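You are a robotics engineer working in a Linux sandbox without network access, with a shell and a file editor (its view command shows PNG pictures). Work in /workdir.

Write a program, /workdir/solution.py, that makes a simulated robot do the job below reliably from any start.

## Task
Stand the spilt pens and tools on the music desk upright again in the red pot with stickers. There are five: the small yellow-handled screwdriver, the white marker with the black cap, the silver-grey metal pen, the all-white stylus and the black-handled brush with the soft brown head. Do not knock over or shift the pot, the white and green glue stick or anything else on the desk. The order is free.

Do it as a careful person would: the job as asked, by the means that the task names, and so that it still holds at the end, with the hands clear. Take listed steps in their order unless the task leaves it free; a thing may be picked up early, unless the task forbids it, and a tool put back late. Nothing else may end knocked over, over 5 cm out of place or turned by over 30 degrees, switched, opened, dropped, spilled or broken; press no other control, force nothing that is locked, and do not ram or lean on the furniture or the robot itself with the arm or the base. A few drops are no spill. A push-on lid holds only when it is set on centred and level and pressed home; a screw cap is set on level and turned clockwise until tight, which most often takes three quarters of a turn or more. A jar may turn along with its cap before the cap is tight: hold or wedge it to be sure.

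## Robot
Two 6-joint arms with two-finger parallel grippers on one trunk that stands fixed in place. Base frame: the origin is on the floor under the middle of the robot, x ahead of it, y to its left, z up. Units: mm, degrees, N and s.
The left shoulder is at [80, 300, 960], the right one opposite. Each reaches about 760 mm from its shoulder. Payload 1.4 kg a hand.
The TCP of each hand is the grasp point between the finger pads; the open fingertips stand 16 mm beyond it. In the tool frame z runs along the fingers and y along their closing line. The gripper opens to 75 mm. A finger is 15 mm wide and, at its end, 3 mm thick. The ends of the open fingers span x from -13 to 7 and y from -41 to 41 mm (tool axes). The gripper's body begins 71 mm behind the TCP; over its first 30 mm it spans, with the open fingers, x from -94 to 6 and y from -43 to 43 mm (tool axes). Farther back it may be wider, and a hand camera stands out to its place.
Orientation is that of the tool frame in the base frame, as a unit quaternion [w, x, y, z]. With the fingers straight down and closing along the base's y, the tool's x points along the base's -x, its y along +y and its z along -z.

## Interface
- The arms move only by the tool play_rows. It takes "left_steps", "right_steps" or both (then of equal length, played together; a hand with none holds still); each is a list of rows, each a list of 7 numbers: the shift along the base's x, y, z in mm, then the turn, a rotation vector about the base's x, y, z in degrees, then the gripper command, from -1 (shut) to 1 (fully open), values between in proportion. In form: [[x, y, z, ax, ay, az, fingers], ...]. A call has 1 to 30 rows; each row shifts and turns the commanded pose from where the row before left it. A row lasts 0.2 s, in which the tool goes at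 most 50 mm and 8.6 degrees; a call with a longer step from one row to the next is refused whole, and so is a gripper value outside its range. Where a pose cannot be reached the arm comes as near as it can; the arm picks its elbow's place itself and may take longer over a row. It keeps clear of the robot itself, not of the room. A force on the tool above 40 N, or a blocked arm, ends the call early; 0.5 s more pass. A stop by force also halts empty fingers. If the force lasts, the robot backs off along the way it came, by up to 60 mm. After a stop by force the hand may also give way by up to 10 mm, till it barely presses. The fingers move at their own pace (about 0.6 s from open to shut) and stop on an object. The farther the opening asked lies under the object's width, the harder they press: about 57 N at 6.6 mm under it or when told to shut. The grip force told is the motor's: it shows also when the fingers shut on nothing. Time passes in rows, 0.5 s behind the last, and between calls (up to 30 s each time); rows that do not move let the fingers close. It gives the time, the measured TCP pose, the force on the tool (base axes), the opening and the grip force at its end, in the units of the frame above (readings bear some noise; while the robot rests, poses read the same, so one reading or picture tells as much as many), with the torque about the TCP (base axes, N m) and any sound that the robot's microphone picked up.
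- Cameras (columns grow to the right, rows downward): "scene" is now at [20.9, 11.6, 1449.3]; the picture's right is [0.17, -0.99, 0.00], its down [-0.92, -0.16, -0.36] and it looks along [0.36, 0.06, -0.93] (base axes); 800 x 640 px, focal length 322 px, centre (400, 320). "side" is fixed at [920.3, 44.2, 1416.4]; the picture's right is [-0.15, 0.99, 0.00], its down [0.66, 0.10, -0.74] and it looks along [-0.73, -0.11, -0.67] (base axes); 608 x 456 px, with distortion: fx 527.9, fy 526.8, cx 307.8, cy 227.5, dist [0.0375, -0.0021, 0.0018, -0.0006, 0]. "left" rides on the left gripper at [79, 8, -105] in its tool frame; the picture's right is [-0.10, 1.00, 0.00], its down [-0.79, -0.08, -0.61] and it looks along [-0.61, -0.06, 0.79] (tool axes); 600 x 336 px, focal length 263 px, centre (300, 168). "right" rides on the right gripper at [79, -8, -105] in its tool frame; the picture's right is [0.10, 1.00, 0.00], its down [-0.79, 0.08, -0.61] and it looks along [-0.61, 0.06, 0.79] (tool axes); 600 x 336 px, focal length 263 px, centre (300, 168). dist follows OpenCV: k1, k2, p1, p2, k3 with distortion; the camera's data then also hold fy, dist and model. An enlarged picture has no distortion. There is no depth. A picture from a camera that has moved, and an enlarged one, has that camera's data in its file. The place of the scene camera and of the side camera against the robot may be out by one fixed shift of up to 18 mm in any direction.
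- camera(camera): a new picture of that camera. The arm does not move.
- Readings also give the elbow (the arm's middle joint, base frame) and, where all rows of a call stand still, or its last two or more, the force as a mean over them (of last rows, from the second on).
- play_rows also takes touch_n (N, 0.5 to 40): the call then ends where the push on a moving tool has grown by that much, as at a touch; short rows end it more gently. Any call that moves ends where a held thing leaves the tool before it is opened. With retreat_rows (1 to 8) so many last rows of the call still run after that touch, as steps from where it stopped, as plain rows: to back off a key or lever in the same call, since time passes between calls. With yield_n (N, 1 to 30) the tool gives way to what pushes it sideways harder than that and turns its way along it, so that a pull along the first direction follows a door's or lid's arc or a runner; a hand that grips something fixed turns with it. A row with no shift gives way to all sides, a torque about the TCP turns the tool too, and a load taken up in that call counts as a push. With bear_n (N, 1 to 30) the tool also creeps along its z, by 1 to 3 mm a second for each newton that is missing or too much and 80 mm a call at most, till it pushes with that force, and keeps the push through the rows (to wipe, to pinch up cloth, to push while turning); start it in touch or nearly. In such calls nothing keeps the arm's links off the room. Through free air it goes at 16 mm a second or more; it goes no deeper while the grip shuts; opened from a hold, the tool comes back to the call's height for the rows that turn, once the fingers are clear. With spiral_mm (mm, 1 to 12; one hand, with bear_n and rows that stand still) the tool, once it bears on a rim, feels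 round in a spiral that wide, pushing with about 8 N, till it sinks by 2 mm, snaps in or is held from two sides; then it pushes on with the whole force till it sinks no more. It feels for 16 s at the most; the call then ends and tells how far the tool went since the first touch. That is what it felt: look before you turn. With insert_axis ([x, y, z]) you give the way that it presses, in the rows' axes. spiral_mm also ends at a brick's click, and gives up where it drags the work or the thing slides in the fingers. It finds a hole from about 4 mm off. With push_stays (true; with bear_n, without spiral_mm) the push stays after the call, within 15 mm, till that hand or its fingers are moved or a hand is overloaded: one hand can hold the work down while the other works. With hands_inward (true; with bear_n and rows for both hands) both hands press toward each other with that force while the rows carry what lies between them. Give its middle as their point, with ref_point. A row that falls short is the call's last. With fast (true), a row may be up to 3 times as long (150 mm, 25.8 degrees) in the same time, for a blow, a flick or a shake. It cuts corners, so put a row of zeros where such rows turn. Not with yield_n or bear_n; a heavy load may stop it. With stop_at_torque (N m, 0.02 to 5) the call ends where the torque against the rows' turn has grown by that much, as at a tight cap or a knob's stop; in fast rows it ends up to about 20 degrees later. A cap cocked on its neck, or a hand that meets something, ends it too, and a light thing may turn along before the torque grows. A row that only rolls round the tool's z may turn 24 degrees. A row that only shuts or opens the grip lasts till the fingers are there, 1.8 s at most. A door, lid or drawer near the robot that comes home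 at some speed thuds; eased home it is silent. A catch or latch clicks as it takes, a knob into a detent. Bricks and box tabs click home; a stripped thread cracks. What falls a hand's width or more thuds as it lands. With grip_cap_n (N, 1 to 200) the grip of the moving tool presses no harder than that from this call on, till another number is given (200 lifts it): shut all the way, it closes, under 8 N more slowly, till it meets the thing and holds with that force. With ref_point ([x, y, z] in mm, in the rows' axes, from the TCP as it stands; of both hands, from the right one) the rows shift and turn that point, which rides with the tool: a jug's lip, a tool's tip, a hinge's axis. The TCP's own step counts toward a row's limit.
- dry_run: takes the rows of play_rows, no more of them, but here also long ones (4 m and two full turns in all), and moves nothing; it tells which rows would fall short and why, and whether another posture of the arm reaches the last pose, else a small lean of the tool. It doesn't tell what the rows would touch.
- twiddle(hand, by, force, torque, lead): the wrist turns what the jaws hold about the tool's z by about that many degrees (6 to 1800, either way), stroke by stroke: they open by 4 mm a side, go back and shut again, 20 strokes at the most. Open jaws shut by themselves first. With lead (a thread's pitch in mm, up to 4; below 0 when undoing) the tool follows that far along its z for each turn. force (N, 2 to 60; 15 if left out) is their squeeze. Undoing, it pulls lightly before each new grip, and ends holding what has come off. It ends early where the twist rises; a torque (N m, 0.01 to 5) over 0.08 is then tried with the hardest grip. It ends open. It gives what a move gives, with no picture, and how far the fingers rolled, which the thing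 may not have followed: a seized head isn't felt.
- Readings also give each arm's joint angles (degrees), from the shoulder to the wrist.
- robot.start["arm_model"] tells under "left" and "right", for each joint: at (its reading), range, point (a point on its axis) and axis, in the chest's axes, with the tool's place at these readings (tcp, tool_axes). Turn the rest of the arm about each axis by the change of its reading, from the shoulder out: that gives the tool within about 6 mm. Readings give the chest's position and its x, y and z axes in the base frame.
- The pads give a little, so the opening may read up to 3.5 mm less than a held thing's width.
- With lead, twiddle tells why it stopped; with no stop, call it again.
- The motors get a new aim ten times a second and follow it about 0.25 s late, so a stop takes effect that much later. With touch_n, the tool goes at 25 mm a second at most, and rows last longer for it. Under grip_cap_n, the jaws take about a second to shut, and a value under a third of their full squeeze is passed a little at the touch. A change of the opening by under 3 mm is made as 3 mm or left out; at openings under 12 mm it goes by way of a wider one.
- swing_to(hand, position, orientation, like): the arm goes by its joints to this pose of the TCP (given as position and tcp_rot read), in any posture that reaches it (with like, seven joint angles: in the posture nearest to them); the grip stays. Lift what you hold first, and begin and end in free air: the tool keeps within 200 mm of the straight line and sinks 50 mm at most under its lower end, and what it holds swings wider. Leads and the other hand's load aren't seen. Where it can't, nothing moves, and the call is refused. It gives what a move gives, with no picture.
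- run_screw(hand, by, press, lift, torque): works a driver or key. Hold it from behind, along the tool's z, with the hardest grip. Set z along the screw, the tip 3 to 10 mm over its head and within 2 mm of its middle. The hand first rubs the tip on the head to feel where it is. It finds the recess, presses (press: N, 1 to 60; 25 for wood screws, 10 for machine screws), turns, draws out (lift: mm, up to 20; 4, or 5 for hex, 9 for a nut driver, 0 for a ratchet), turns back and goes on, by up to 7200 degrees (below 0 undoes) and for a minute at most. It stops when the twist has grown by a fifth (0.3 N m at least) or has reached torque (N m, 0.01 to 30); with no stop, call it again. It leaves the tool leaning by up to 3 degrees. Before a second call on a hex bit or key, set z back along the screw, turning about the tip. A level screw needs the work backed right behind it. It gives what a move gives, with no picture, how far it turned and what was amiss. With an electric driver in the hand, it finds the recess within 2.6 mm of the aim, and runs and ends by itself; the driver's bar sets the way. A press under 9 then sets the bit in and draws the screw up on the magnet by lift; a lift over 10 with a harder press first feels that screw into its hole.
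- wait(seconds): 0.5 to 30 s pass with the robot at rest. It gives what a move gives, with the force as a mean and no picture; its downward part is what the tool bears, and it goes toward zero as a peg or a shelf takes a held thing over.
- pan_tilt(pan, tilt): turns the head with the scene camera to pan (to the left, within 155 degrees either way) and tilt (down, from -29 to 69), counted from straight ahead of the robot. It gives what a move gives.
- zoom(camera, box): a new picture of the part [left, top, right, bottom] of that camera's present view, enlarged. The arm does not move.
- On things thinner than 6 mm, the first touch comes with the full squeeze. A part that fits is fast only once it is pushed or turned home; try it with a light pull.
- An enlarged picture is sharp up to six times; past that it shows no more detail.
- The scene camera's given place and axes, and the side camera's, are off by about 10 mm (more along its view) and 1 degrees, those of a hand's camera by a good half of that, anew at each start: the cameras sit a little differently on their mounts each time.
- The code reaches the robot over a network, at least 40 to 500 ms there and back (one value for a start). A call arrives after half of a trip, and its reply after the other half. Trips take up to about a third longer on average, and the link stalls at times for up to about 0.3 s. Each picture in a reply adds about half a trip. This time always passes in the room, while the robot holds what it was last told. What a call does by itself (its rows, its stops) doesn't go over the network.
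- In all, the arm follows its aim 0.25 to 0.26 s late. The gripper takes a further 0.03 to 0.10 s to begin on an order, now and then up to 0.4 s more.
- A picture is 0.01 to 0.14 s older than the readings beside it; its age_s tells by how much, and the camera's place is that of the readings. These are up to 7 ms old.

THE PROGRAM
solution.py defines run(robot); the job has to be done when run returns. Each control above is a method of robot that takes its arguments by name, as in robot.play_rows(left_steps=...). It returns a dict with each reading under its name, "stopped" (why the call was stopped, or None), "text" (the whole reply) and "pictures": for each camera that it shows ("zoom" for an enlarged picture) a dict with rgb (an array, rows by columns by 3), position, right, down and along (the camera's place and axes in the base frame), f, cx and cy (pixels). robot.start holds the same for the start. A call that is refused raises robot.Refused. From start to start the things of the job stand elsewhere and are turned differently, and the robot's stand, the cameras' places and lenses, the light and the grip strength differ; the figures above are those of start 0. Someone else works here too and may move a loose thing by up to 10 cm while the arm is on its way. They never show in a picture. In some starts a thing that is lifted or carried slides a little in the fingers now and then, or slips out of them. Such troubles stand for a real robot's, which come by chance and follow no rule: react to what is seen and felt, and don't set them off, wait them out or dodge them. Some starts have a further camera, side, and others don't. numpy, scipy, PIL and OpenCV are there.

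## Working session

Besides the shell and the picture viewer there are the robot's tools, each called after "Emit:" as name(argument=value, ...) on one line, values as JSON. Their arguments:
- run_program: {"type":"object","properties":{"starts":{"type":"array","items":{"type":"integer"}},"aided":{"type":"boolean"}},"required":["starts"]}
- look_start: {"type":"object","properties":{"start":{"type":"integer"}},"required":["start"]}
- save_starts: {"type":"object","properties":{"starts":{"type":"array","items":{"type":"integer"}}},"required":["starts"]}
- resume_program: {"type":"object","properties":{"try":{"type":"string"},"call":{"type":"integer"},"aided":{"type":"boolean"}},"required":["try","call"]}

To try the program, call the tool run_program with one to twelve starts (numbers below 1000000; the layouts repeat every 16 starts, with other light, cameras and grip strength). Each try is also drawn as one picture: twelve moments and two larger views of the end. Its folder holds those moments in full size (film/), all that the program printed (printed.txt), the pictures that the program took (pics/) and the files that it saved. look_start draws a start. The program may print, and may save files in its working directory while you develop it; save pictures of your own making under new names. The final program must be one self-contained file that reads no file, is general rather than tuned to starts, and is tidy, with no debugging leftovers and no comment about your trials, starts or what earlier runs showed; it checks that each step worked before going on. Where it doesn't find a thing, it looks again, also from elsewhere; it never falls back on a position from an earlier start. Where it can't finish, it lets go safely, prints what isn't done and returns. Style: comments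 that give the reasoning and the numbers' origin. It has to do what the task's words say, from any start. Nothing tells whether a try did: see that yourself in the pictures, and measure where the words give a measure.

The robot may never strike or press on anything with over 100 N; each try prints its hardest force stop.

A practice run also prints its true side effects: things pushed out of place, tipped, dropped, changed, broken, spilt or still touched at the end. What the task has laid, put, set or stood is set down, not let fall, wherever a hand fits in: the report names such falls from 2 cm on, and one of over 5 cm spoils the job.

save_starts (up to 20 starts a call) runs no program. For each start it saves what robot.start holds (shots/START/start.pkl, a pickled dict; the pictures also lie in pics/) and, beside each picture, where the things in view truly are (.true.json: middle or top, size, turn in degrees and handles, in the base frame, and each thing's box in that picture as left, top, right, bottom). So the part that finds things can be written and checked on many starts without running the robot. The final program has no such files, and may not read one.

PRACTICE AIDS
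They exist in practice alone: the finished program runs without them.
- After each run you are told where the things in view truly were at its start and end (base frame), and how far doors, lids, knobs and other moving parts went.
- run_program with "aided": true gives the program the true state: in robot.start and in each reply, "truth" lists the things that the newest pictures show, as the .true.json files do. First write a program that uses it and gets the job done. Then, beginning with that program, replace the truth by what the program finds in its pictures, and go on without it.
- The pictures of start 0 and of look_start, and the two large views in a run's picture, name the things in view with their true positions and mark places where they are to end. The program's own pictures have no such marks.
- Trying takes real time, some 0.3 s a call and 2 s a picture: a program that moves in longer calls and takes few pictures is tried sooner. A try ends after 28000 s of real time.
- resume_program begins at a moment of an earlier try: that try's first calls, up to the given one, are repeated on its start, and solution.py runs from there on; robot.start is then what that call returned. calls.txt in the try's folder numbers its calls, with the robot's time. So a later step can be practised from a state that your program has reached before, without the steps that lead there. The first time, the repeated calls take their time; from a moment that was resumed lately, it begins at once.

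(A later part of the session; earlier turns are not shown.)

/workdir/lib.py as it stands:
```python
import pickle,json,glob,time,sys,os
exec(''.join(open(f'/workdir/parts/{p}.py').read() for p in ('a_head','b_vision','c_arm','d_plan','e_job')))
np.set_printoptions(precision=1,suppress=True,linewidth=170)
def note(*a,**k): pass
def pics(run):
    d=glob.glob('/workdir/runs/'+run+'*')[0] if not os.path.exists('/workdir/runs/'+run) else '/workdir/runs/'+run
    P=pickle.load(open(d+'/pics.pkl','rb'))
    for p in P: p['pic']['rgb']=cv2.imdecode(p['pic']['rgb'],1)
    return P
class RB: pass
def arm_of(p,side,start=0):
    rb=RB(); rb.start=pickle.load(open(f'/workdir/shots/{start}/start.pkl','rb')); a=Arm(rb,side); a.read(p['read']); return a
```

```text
truly, parts that move: keypad minus key slides from 0 (shut) to 4 (open) mm: -0 at the start, -0 to -0 on the way, -0 at the end; mouse main button slides from 0 (shut) to 1 (open) mm: -0 at the start, -0 to -0 on the way, -0 at the end; keypad plus key slides from 0 (shut) to 4 (open) mm: -0 at the start, -0 to -0 on the way, -0 at the end; mouse wheel turns from 0 (shut) to 360 (open) degrees: -0 at the start, -0 to -0 on the way, -0 at the end; keypad star key slides from 0 (shut) to 4 (open) mm: -0 at the start, -0 to -0 on the way, -0 at the end; keypad nine key slides from 0 (shut) to 4 (open) mm: -0 at the start, -0 to -0 on the way, -0 at the end; mouse menu button slides from 0 (shut) to 1 (open) mm: -0 at the start, -0 to -0 on the way, -0 at the end; keypad six key slides from 0 (shut) to 4 (open) mm: -0 at the start, -0 to -0 on the way, -0 at the end
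All five stand in the pot.

start 257: the program ran to its end; ended at 498 s after 285 calls; force stops 0; side effects: none; picture: runs/030_start257/film.png
truly, at the start (base frame, mm): make-up brush middle [558.0, -35.0, 766.0], turned 132.0 degrees; pen pot middle [532.0, -144.0, 805.0], turned -148.0 degrees; small screwdriver middle [357.0, 11.0, 756.0], turned -135.0 degrees; fine marker middle [516.0, 134.0, 756.0], turned -135.0 degrees; steel pen middle [482.0, 133.0, 755.0], turned -135.0 degrees; stylus middle [442.0, 99.0, 754.0], turned -135.0 degrees; computer mouse middle [656.0, 208.0, 772.0], turned -121.0 degrees; keypad enter key middle [678.0, 275.0, 777.0], slid to -0.0 (shut 0.0, open 4.0); keypad dot key middle [685.0, 295.0, 777.0], slid to -0.0 (shut 0.0, open 4.0); glue stick cap middle [651.0, -127.0, 823.0], turned -135.0 degrees; keypad three key middle [699.0, 282.0, 777.0], slid to -0.0 (shut 0.0, open 4.0); mouse menu button middle [675.0, 177.0, 776.0], slid to -0.0 (shut 0.0, open 1.0); glue stick middle [651.0, -127.0, 780.0], turned -135.0 degrees; mouse wheel middle [684.0, 191.0, 776.0], turned to -0.0 degrees (shut 0.0, open 360.0); keypad zero key middle [706.0, 315.0, 777.0], slid to -0.0 (shut 0.0, open 4.0); mouse main button middle [692.0, 206.0, 776.0], slid to -0.0 (shut 0.0, open 1.0)
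truly, at the end (base frame, mm): make-up brush middle [536.0, -157.0, 838.0], turned 36.0 degrees; pen pot middle [532.0, -144.0, 805.0], turned -148.0 degrees; small screwdriver middle [533.0, -141.0, 810.0], turned -58.0 degrees; fine marker middle [545.0, -124.0, 820.0], turned 14.0 degrees; steel pen middle [549.0, -153.0, 823.0], turned -112.0 degrees; stylus middle [545.0, -134.0, 815.0], turned -148.0 degrees; computer mouse middle [656.0, 208.0, 772.0], turned -121.0 degrees; keypad enter key middle [678.0, 275.0, 777.0], slid to -0.0 (shut 0.0, open 4.0); keypad dot key middle [685.0, 295.0, 777.0], slid to -0.0 (shut 0.0, open 4.0); glue stick cap middle [651.0, -127.0, 823.0], turned -135.0 degrees; keypad three key middle [699.0, 282.0, 777.0], slid to -0.0 (shut 0.0, open 4.0); glue stick middle [651.0, -127.0, 780.0], turned -135.0 degrees; mouse menu button middle [675.0, 177.0, 776.0], slid to -0.0 (shut 0.0, open 1.0); mouse wheel middle [684.0, 191.0, 776.0], turned to -0.0 degrees (shut 0.0, open 360.0); keypad zero key middle [706.0, 315.0, 777.0], slid to -0.0 (shut 0.0, open 4.0); mouse main button middle [692.0, 206.0, 776.0], slid to -0.0 (shut 0.0, open 1.0)
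truly, parts that move: keypad enter key slides from 0 (shut) to 4 (open) mm: -0 at the start, -0 to -0 on the way, -0 at the end; keypad dot key slides from 0 (shut) to 4 (open) mm: -0 at the start, -0 to -0 on the way, -0 at the end; keypad three key slides from 0 (shut) to 4 (open) mm: -0 at the start, -0 to -0 on the way, -0 at the end; mouse menu button slides from 0 (shut) to 1 (open) mm: -0 at the start, -0 to -0 on the way, -0 at the end; mouse wheel turns from 0 (shut) to 360 (open) degrees: -0 at the start, -0 to -0 on the way, -0 at the end; keypad zero key slides from 0 (shut) to 4 (open) mm: -0 at the start, -0 to -0 on the way, -0 at the end; mouse main button slides from 0 (shut) to 1 (open) mm: -0 at the start, -0 to -0 on the way, -0 at the end; keypad plus key slides from 0 (shut) to 4 (open) mm: -0 at the start, -0 to -0 on the way, -0 at the end
All five stand in the pot.

start 259: the program ran to its end; ended at 510 s after 305 calls; force stops 0; side effects: none; picture: runs/030_start259/film.png
truly, at the start (base frame, mm): make-up brush middle [491.0, 29.0, 766.0], turned -169.0 degrees; pen pot middle [381.0, -112.0, 805.0], turned 158.0 degrees; small screwdriver middle [245.0, -140.0, 756.0], turned -90.0 degrees; fine marker middle [270.0, 60.0, 756.0], turned -90.0 degrees; steel pen middle [247.0, 35.0, 755.0], turned -90.0 degrees; stylus middle [243.0, -17.0, 754.0], turned -90.0 degrees; keypad star key middle [352.0, 293.0, 777.0], slid to -0.0 (shut 0.0, open 4.0); keypad slash key middle [352.0, 311.0, 777.0], slid to -0.0 (shut 0.0, open 4.0); keypad minus key middle [352.0, 274.0, 777.0], slid to -0.0 (shut 0.0, open 4.0); keypad number-lock key middle [352.0, 330.0, 777.0], slid to -0.0 (shut 0.0, open 4.0); pause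 key middle [379.0, 354.0, 777.0], slid to -0.0 (shut 0.0, open 4.0); keypad nine key middle [333.0, 293.0, 777.0], slid to -0.0 (shut 0.0, open 4.0); keypad eight key middle [333.0, 312.0, 777.0], slid to -0.0 (shut 0.0, open 4.0); page-up key middle [352.0, 354.0, 777.0], slid to -0.0 (shut 0.0, open 4.0); keypad seven key middle [333.0, 331.0, 777.0], slid to -0.0 (shut 0.0, open 4.0); scroll key middle [379.0, 373.0, 777.0], slid to -0.0 (shut 0.0, open 4.0)
truly, at the end (base frame, mm): make-up brush middle [374.0, -126.0, 832.0], turned -13.0 degrees; pen pot middle [370.0, -107.0, 805.0], turned 160.0 degrees; small screwdriver middle [372.0, -102.0, 810.0], turned -87.0 degrees; fine marker middle [383.0, -92.0, 820.0], turned -140.0 degrees; steel pen middle [384.0, -123.0, 822.0], turned -32.0 degrees; stylus middle [370.0, -91.0, 815.0], turned -72.0 degrees; keypad star key middle [352.0, 293.0, 777.0], slid to -0.0 (shut 0.0, open 4.0); keypad slash key middle [352.0, 311.0, 777.0], slid to -0.0 (shut 0.0, open 4.0); keypad minus key middle [352.0, 274.0, 777.0], slid to -0.0 (shut 0.0, open 4.0); keypad number-lock key middle [352.0, 330.0, 777.0], slid to -0.0 (shut 0.0, open 4.0); pause key middle [379.0, 354.0, 777.0], slid to -0.0 (shut 0.0, open 4.0); keypad nine key middle [333.0, 293.0, 777.0], slid to -0.0 (shut 0.0, open 4.0); keypad eight key middle [333.0, 312.0, 777.0], slid to -0.0 (shut 0.0, open 4.0); page-up key middle [352.0, 354.0, 777.0], slid to -0.0 (shut 0.0, open 4.0); keypad seven key middle [333.0, 331.0, 777.0], slid to -0.0 (shut 0.0, open 4.0); scroll key middle [379.0, 373.0, 777.0], slid to -0.0 (shut 0.0, open 4.0)
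truly, parts that move: keypad star key slides from 0 (shut) to 4 (open) mm: -0 at the start, -0 to -0 on the way, -0 at the end; keypad slash key slides from 0 (shut) to 4 (open) mm: -0 at the start, -0 to -0 on the way, -0 at the end; keypad minus key slides from 0 (shut) to 4 (open) mm: -0 at the start, -0 to -0 on the way, -0 at the end; keypad number-lock key slides from 0 (shut) to 4 (open) mm: -0 at the start, -0 to -0 on the way, -0 at the end; pause key slides from 0 (shut) to 4 (open) mm: -0 at the start, -0 to -0 on the way, -0 at the end; keypad nine key slides from 0 (shut) to 4 (open) mm: -0 at the start, -0 to -0 on the way, -0 at the end; keypad eight key slides from 0 (shut) to 4 (open) mm: -0 at the start, -0 to -0 on the way, -0 at the end; page-up key slides from 0 (shut) to 4 (open) mm: -0 at the start, -0 to -0 on the way, -0 at the end
All five stand in the pot.
```

```bash
cd /workdir && cat t34.py; for s in 236 259 243; do echo == $s; python3 t34.py 030_start$s 2>&1 | tail -40; done
```

```text
exec(open('lib.py').read())
for run in sys.argv[1:]:
    r=f'runs/{run}/pics/'
    def load(n):
        j=json.load(open(r+n+'.json')); j['rgb']=cv2.imread(r+n+'.png')[...,::-1].copy(); return j
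    v=View(load('003_zoom')); p=find_pot(v); out=[]
    for f in sorted(glob.glob(r+'*_zoom.png'))[1:]:
        n=os.path.basename(f)[:-4]; j=load(n)
        if j['f']<1300: continue
        q=find_pot(View(j,v.wood),None if "227" in run else p)
        out.append(f"{n[:3]}:"+('-' if q is None else f"{q[0]-p[0]:.0f},{q[1]-p[1]:.0f}"))
    print(run,' '.join(out))
== 236
030_start236 004:0,0 015:- 024:- 056:- 077:- 079:- 109:- 130:- 132:- 157:- 176:- 178:- 203:- 231:- 252:- 254:- 256:- 283:- 312:- 330:- 332:- 357:-
== 259
030_start259 004:1,0 013:1,0 021:1,0 055:1,0 087:1,0 106:-1,1 108:1,0 134:1,0 153:1,0 155:1,0 182:1,0 200:0,-0 202:1,0 227:-5,-2 245:-5,-2 247:-5,-2 249:-5,-2 274:-12,3 301:-12,3 318:-13,3 320:-13,3 344:-11,5
== 243
030_start243 004:-0,-0 012:-0,-1 020:-0,-0 056:-0,-1 075:-0,-1 077:-0,-1 103:3,-0 123:1,-1 125:0,-1 150:1,-1 168:0,-1 171:0,-1 194:0,-1 212:1,-1 214:1,-1 216:1,-1 219:0,-1 221:1,-1 260:-8,1 287:-8,1 306:-8,1 308:-8,1 332:-3,1
```

```bash
cd /workdir && cut -c1-200 runs/030_start254/calls.txt | head -20; grep -n -i -E "sound|thud|left the|leaves|stopp" runs/030_start*/calls.txt | cut -c1-260 | head -30; ls runs/030_start254/pics | grep png | tr '\n' ' '
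```

```text
1 1.2 s pan_tilt
2 1.3 s camera
3 1.6 s zoom
4 10.4 s zoom
5 12.0 s play_rows
6 16.1 s play_rows
7 16.2 s camera
8 20.9 s play_rows
9 21.1 s zoom
10 29.6 s zoom
11 31.2 s play_rows
12 35.6 s play_rows
13 35.8 s camera
14 40.6 s play_rows
15 40.8 s zoom
16 49.1 s zoom
17 53.5 s play_rows
18 59.4 s play_rows
19 59.5 s camera
20 60.6 s play_rows
000_left.png 000_right.png 000_scene.png 000_side.png 002_scene.png 003_zoom.png 004_zoom.png 009_right.png 011_zoom.png 013_zoom.png 018_left.png 020_zoom.png 022_zoom.png 027_left.png 030_left.png 032_left.png 038_left.png 045_left.png 056_zoom.png 057_zoom.png 062_left.png 065_left.png 067_left.png 073_left.png 078_zoom.png 080_zoom.png 094_left.png 106_zoom.png 107_zoom.png 111_left.png 115_left.png 117_left.png 121_left.png 126_zoom.png 138_zoom.png 139_zoom.png 143_right.png 146_right.png 149_right.png 153_right.png 158_zoom.png 160_zoom.png 162_zoom.png 176_right.png 187_zoom.png 188_zoom.png 192_left.png 195_left.png 197_left.png 199_left.png 201_left.png 206_left.png 211_zoom.png 213_zoom.png 226_left.png 236_zoom.png 237_zoom.png 241_left.png 244_left.png 246_left.png 251_left.png 256_zoom.png 258_zoom.png 273_left.png 282_zoom.png 283_zoom.png 287_left.png 290_left.png 292_left.png 297_left.png 302_left.png 311_zoom.png 312_zoom.png 316_left.png 319_left.png 321_left.png 324_left.png 328_zoom.png 331_zoom.png 345_left.png 371_zoom.png 372_zoom.png 
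```

```bash
cd /workdir && cat > um.py <<'E'
import sys,glob,cv2,numpy as np
r=f'runs/{sys.argv[1]}/pics/'; ims=[]
for n in sys.argv[2:]:
    f=glob.glob(r+f'{int(n):03d}_*.png')[0]; im=cv2.imread(f); H=340
    im=cv2.resize(im,(round(im.shape[1]*H/im.shape[0]),H),interpolation=cv2.INTER_AREA)
    im=np.pad(im[:, :610],((0,0),(0,max(0,610-im.shape[1])),(0,0)))
    cv2.putText(im,f.split('/')[-1],(4,18),0,0.6,(0,255,0),2); ims.append(im)
while len(ims)%3: ims.append(np.zeros_like(ims[0]))
cv2.imwrite('v.png',np.vstack([np.hstack(ims[i:i+3]) for i in range(0,len(ims),3)]))
E
python3 um.py 030_start254 143 153 158 160 162 176 187 188 192; cp v.png v1.png; ls runs/030_start236/pics | grep png | head -16 | tr '\n' ' '; head -18 runs/030_start236/calls.txt; python3 um.py 030_start236 $(ls runs/030_start236/pics | grep png | sed -n 7,12p | cut -c1-3); cp v.png v2.png
```

```text
000_left.png 000_right.png 000_scene.png 000_side.png 002_scene.png 003_zoom.png 004_zoom.png 009_right.png 011_right.png 014_zoom.png 015_zoom.png 020_left.png 022_zoom.png 024_zoom.png 029_right.png 032_right.png 1 1.1 s pan_tilt
2 1.2 s camera
3 1.4 s zoom
4 10.2 s zoom
5 11.7 s play_rows
6 16.5 s play_rows
7 16.6 s camera
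8 19.9 s play_rows
9 19.9 s camera
10 24.1 s play_rows
11 24.2 s zoom
12 33.4 s zoom
13 34.9 s play_rows
14 39.0 s play_rows
15 39.1 s camera
16 44.0 s play_rows
17 44.1 s zoom
18 53.3 s zoom
```

View /workdir/v1.png

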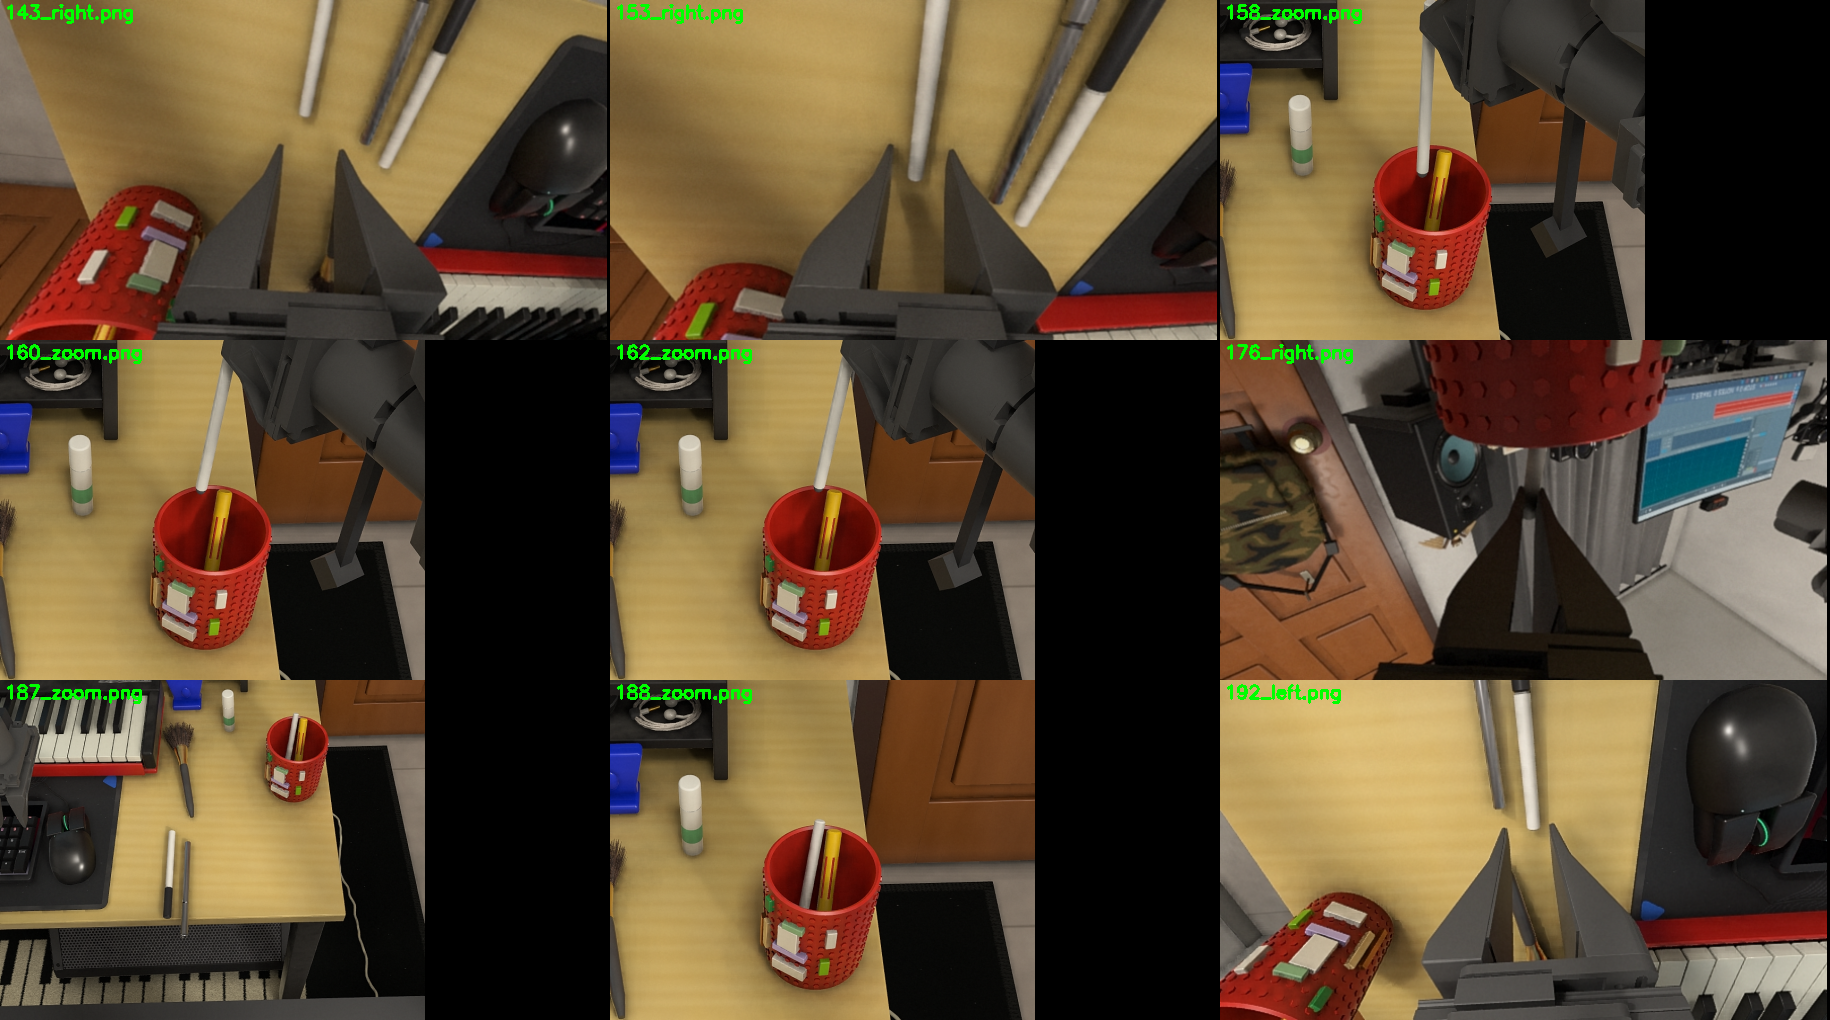

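View /workdir/v2.png

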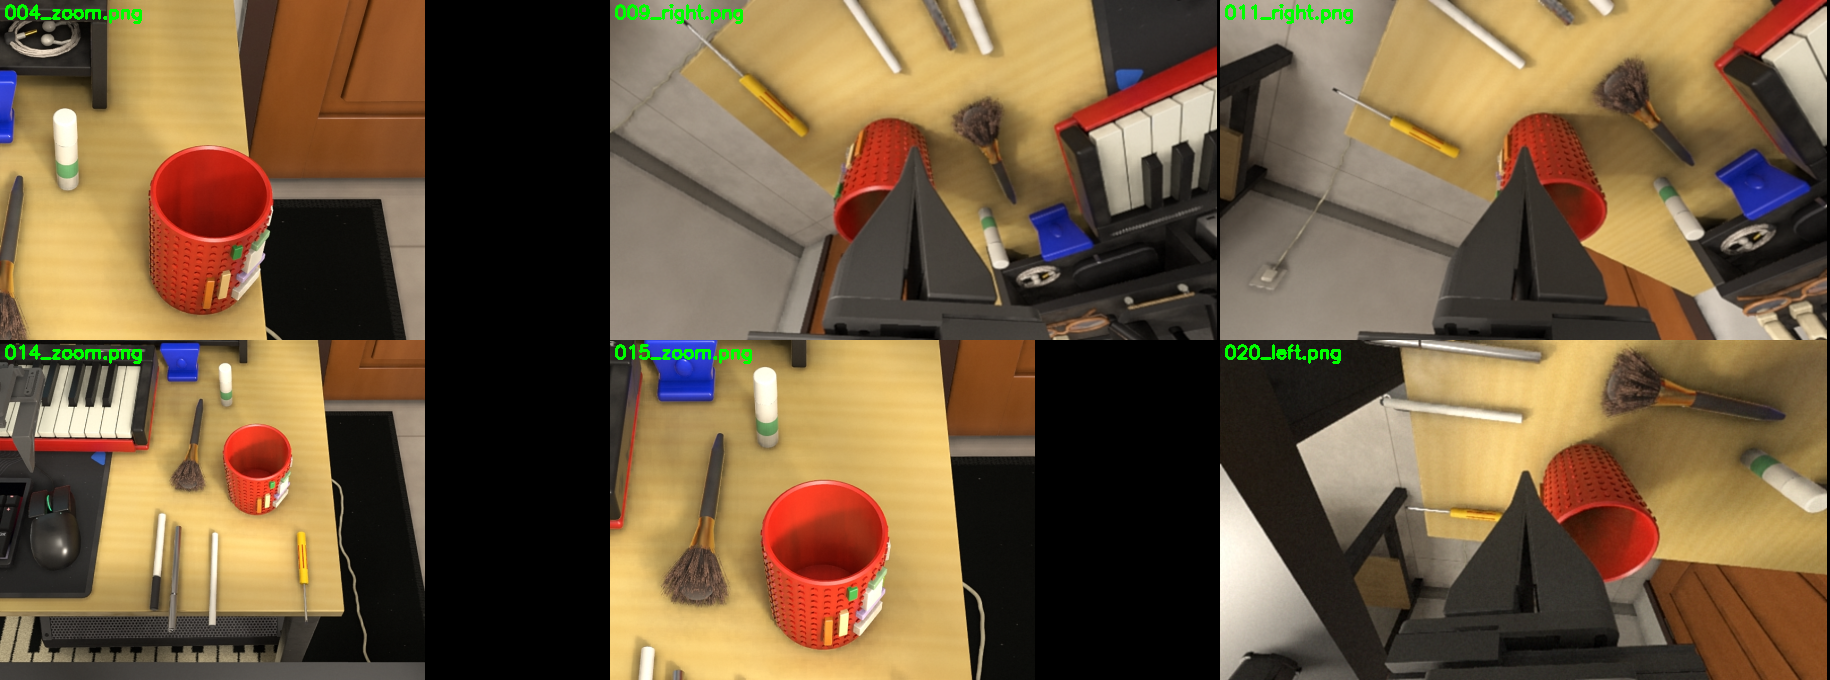

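```bash
cd /workdir && python3 um.py 030_start254 106 121 126 138 139 143; sed -n 92,125p runs/030_start254/calls.txt | tr '\n' ';'; grep -n "not seen over the pot" -B28 -A12 solution.py
```

```text
92 176.0 s play_rows;93 176.1 s camera;94 177.2 s play_rows;95 177.3 s camera;96 178.5 s play_rows;97 179.3 s play_rows;98 180.1 s play_rows;99 180.3 s camera;100 182.0 s play_rows;101 184.4 s play_rows;102 189.3 s play_rows;103 189.4 s zoom;104 191.1 s wait;105 191.9 s play_rows;106 196.2 s play_rows;107 197.8 s play_rows;108 198.9 s play_rows;109 199.7 s play_rows;110 200.5 s play_rows;111 201.7 s play_rows;112 204.1 s play_rows;113 208.2 s play_rows;114 208.3 s zoom;115 215.8 s zoom;116 218.3 s play_rows;117 223.5 s play_rows;118 223.6 s camera;119 224.8 s play_rows;120 226.0 s play_rows;121 226.1 s camera;122 227.2 s play_rows;123 227.3 s camera;124 228.4 s play_rows;125 229.2 s play_rows;1378-        arm.line(*grip.pose(place, 16.0))
1379-        arm.lower(*grip.pose(place), TOUCH_DOWN)
1380-        arm.set_fingers(grip.gap(place))
1381-        arm.load = None
1382-        arm.withdraw(HOVER * UP)
1383-
1384-    # ---- standing a thing in the pot ----
1385-
1386-    def aim(self, arm, count):
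1387-        """Carry the load over the pot and steer its lower end by the head camera.
1388-
1389-        Gives the way to stand it, and the middle of the rim in the arm's frame.
1390-        """
1391-        desk, shift = self.desk, arm.map_shift + arm.sag * UP
1392-        at = float((PAD_POINT - arm.load.foot) @ arm.load.axis)
1393-        standing = best_standing(desk, arm, arm.load, count)[0]
1394-        rotation = standing.rotation(arm.load)
1395-        over = desk.pot + POT_RIM_Z * UP + standing.foot(TIP_OVER_RIM)
1396-        # It stops short at first: against the pot's empty inside the tip shows best.
1397-        self.travel(arm, over + shift - 20.0 * level(0.0) - rotation @ arm.load.foot, rotation)
1398-        sightings = []
1399-        for _ in range(6):
1400-            view = self.pot_view()
1401-            pot = self.pot_in(view)
1402-            mark_changes(view, self.pot_before)
1403-            sightings.append((view, arm.held().shifted(-shift), arm.rotation[:, 1]))
1404-            held, turn, score = find_held(sightings[-2:], at)
1405-            if score < 0.3 or not arm.holds():
1406:                raise Setback("it is not seen over the pot")
1407-            if abs(turn) > 8.0:     # more than the arm's own error: it has turned between the fingers
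1408-                axis = turned((0, 1, 0), turn) @ arm.load.axis
1409-                arm.load = Thing(arm.load.kind, arm.load.at(at) - at * axis, axis)
1410-                sightings = []
1411-                # So close over the pot, the hand must not swing far.
1412-                standing = best_standing(desk, arm, arm.load, count, standing.azimuth + np.arange(-30, 31, 10))[0]
1413-                rotation = standing.rotation(arm.load)
1414-            rim = pot + POT_RIM_Z * UP + arm.held().foot - held.foot
1415-            position = rim + standing.foot(TIP_OVER_RIM) - rotation @ arm.load.foot
1416-            if np.linalg.norm(position - arm.position) < 10.0 and len(sightings) > 1:
1417-                return standing, rim
1418-            arm.line(position, rotation, pace=10.0)
```

View /workdir/v.png

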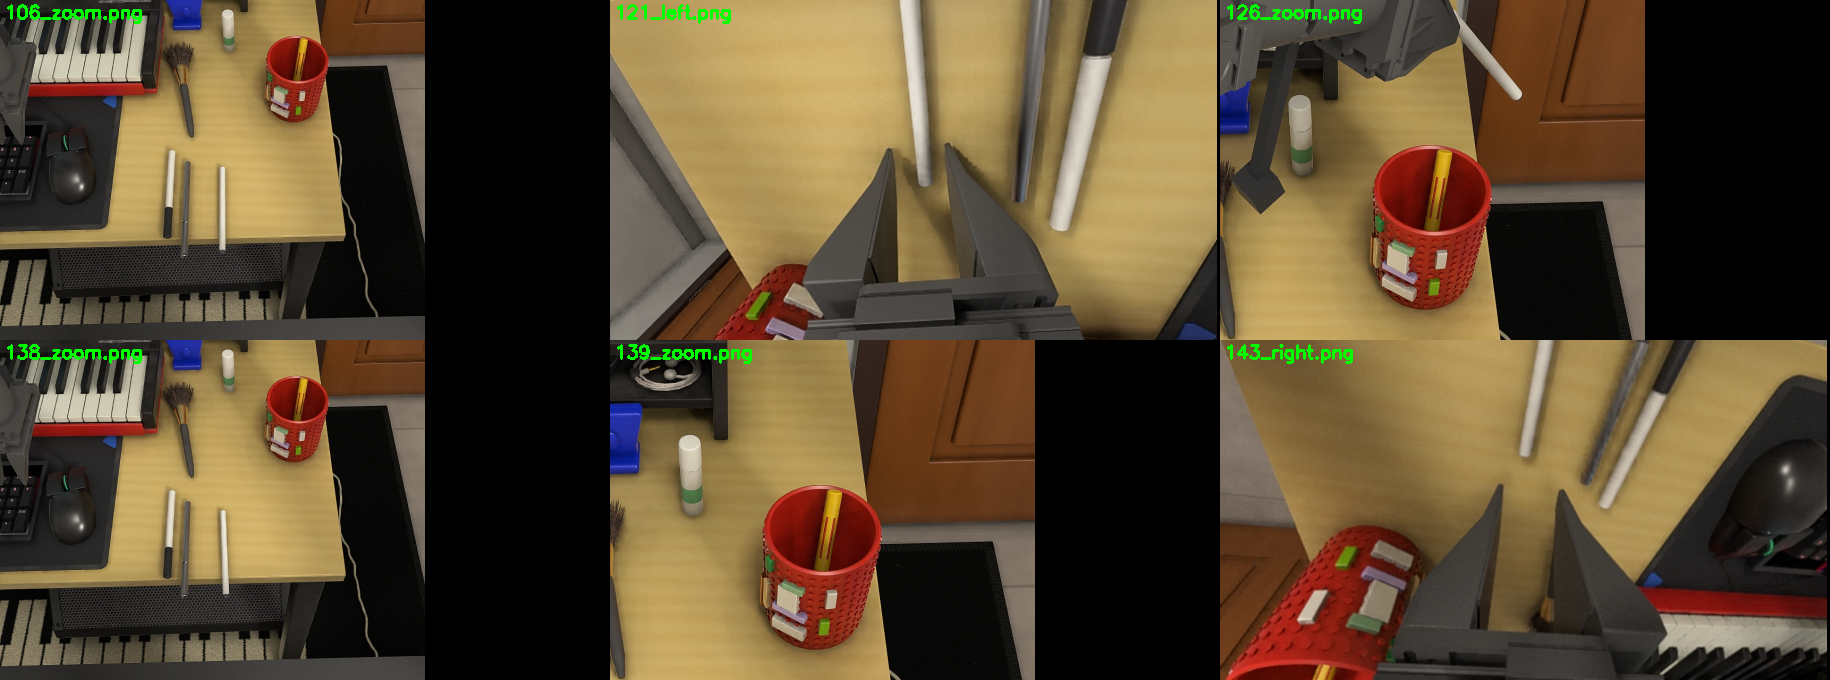

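```bash
cd /workdir && python3 - <<'E'
import glob,cv2,numpy as np
ims=[]
for d in sorted(glob.glob('runs/030_*')):
    f=sorted(glob.glob(d+'/pics/*_zoom.png'))[-2]
    im=cv2.resize(cv2.imread(f),(450,360),interpolation=cv2.INTER_AREA)
    cv2.putText(im,d[-3:],(4,18),0,0.6,(0,255,0),2); ims.append(im)
cv2.imwrite('v.png',np.vstack([np.hstack(ims[i:i+4]) for i in range(0,12,4)]))
E
cmp solution.py final_v2.py && cmp solution.py runs/030_start259/solution.py && cmp solution.py runs/029_start224/solution.py && echo "solution.py is the tried file"
```

```text
solution.py is the tried file
```

View /workdir/v.png

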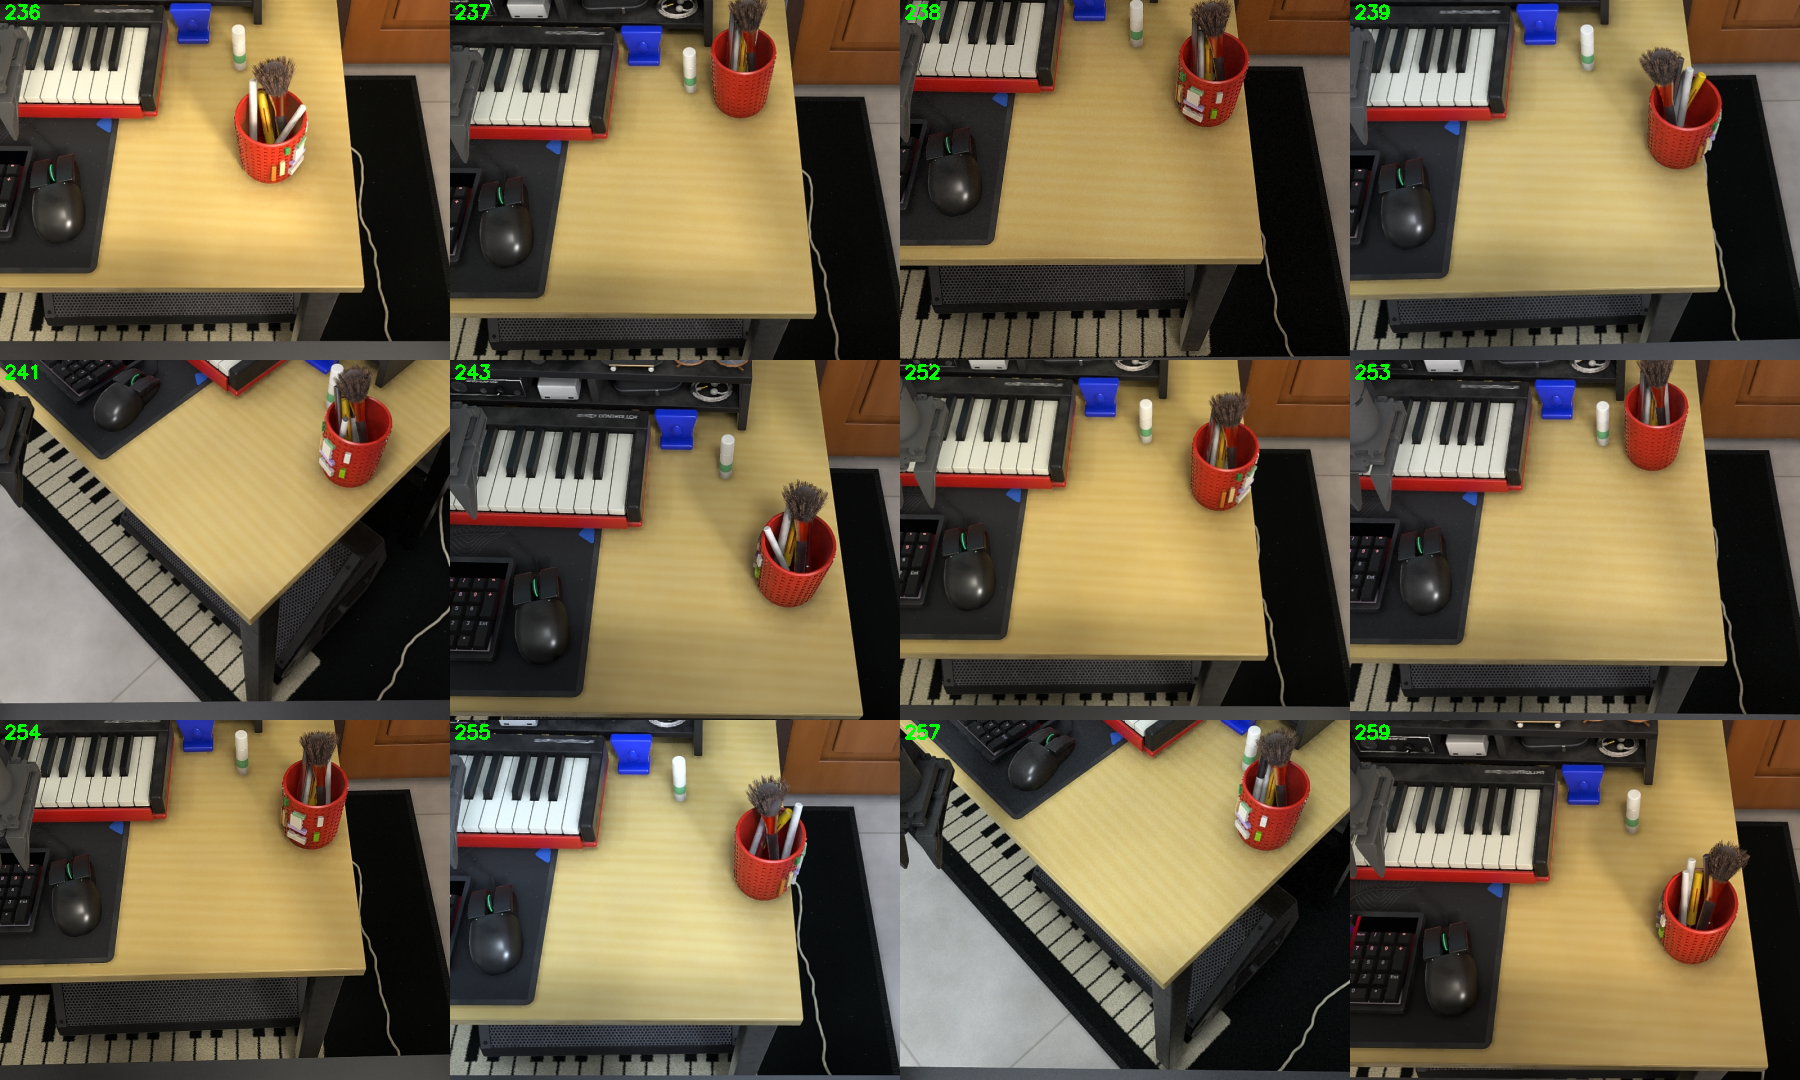

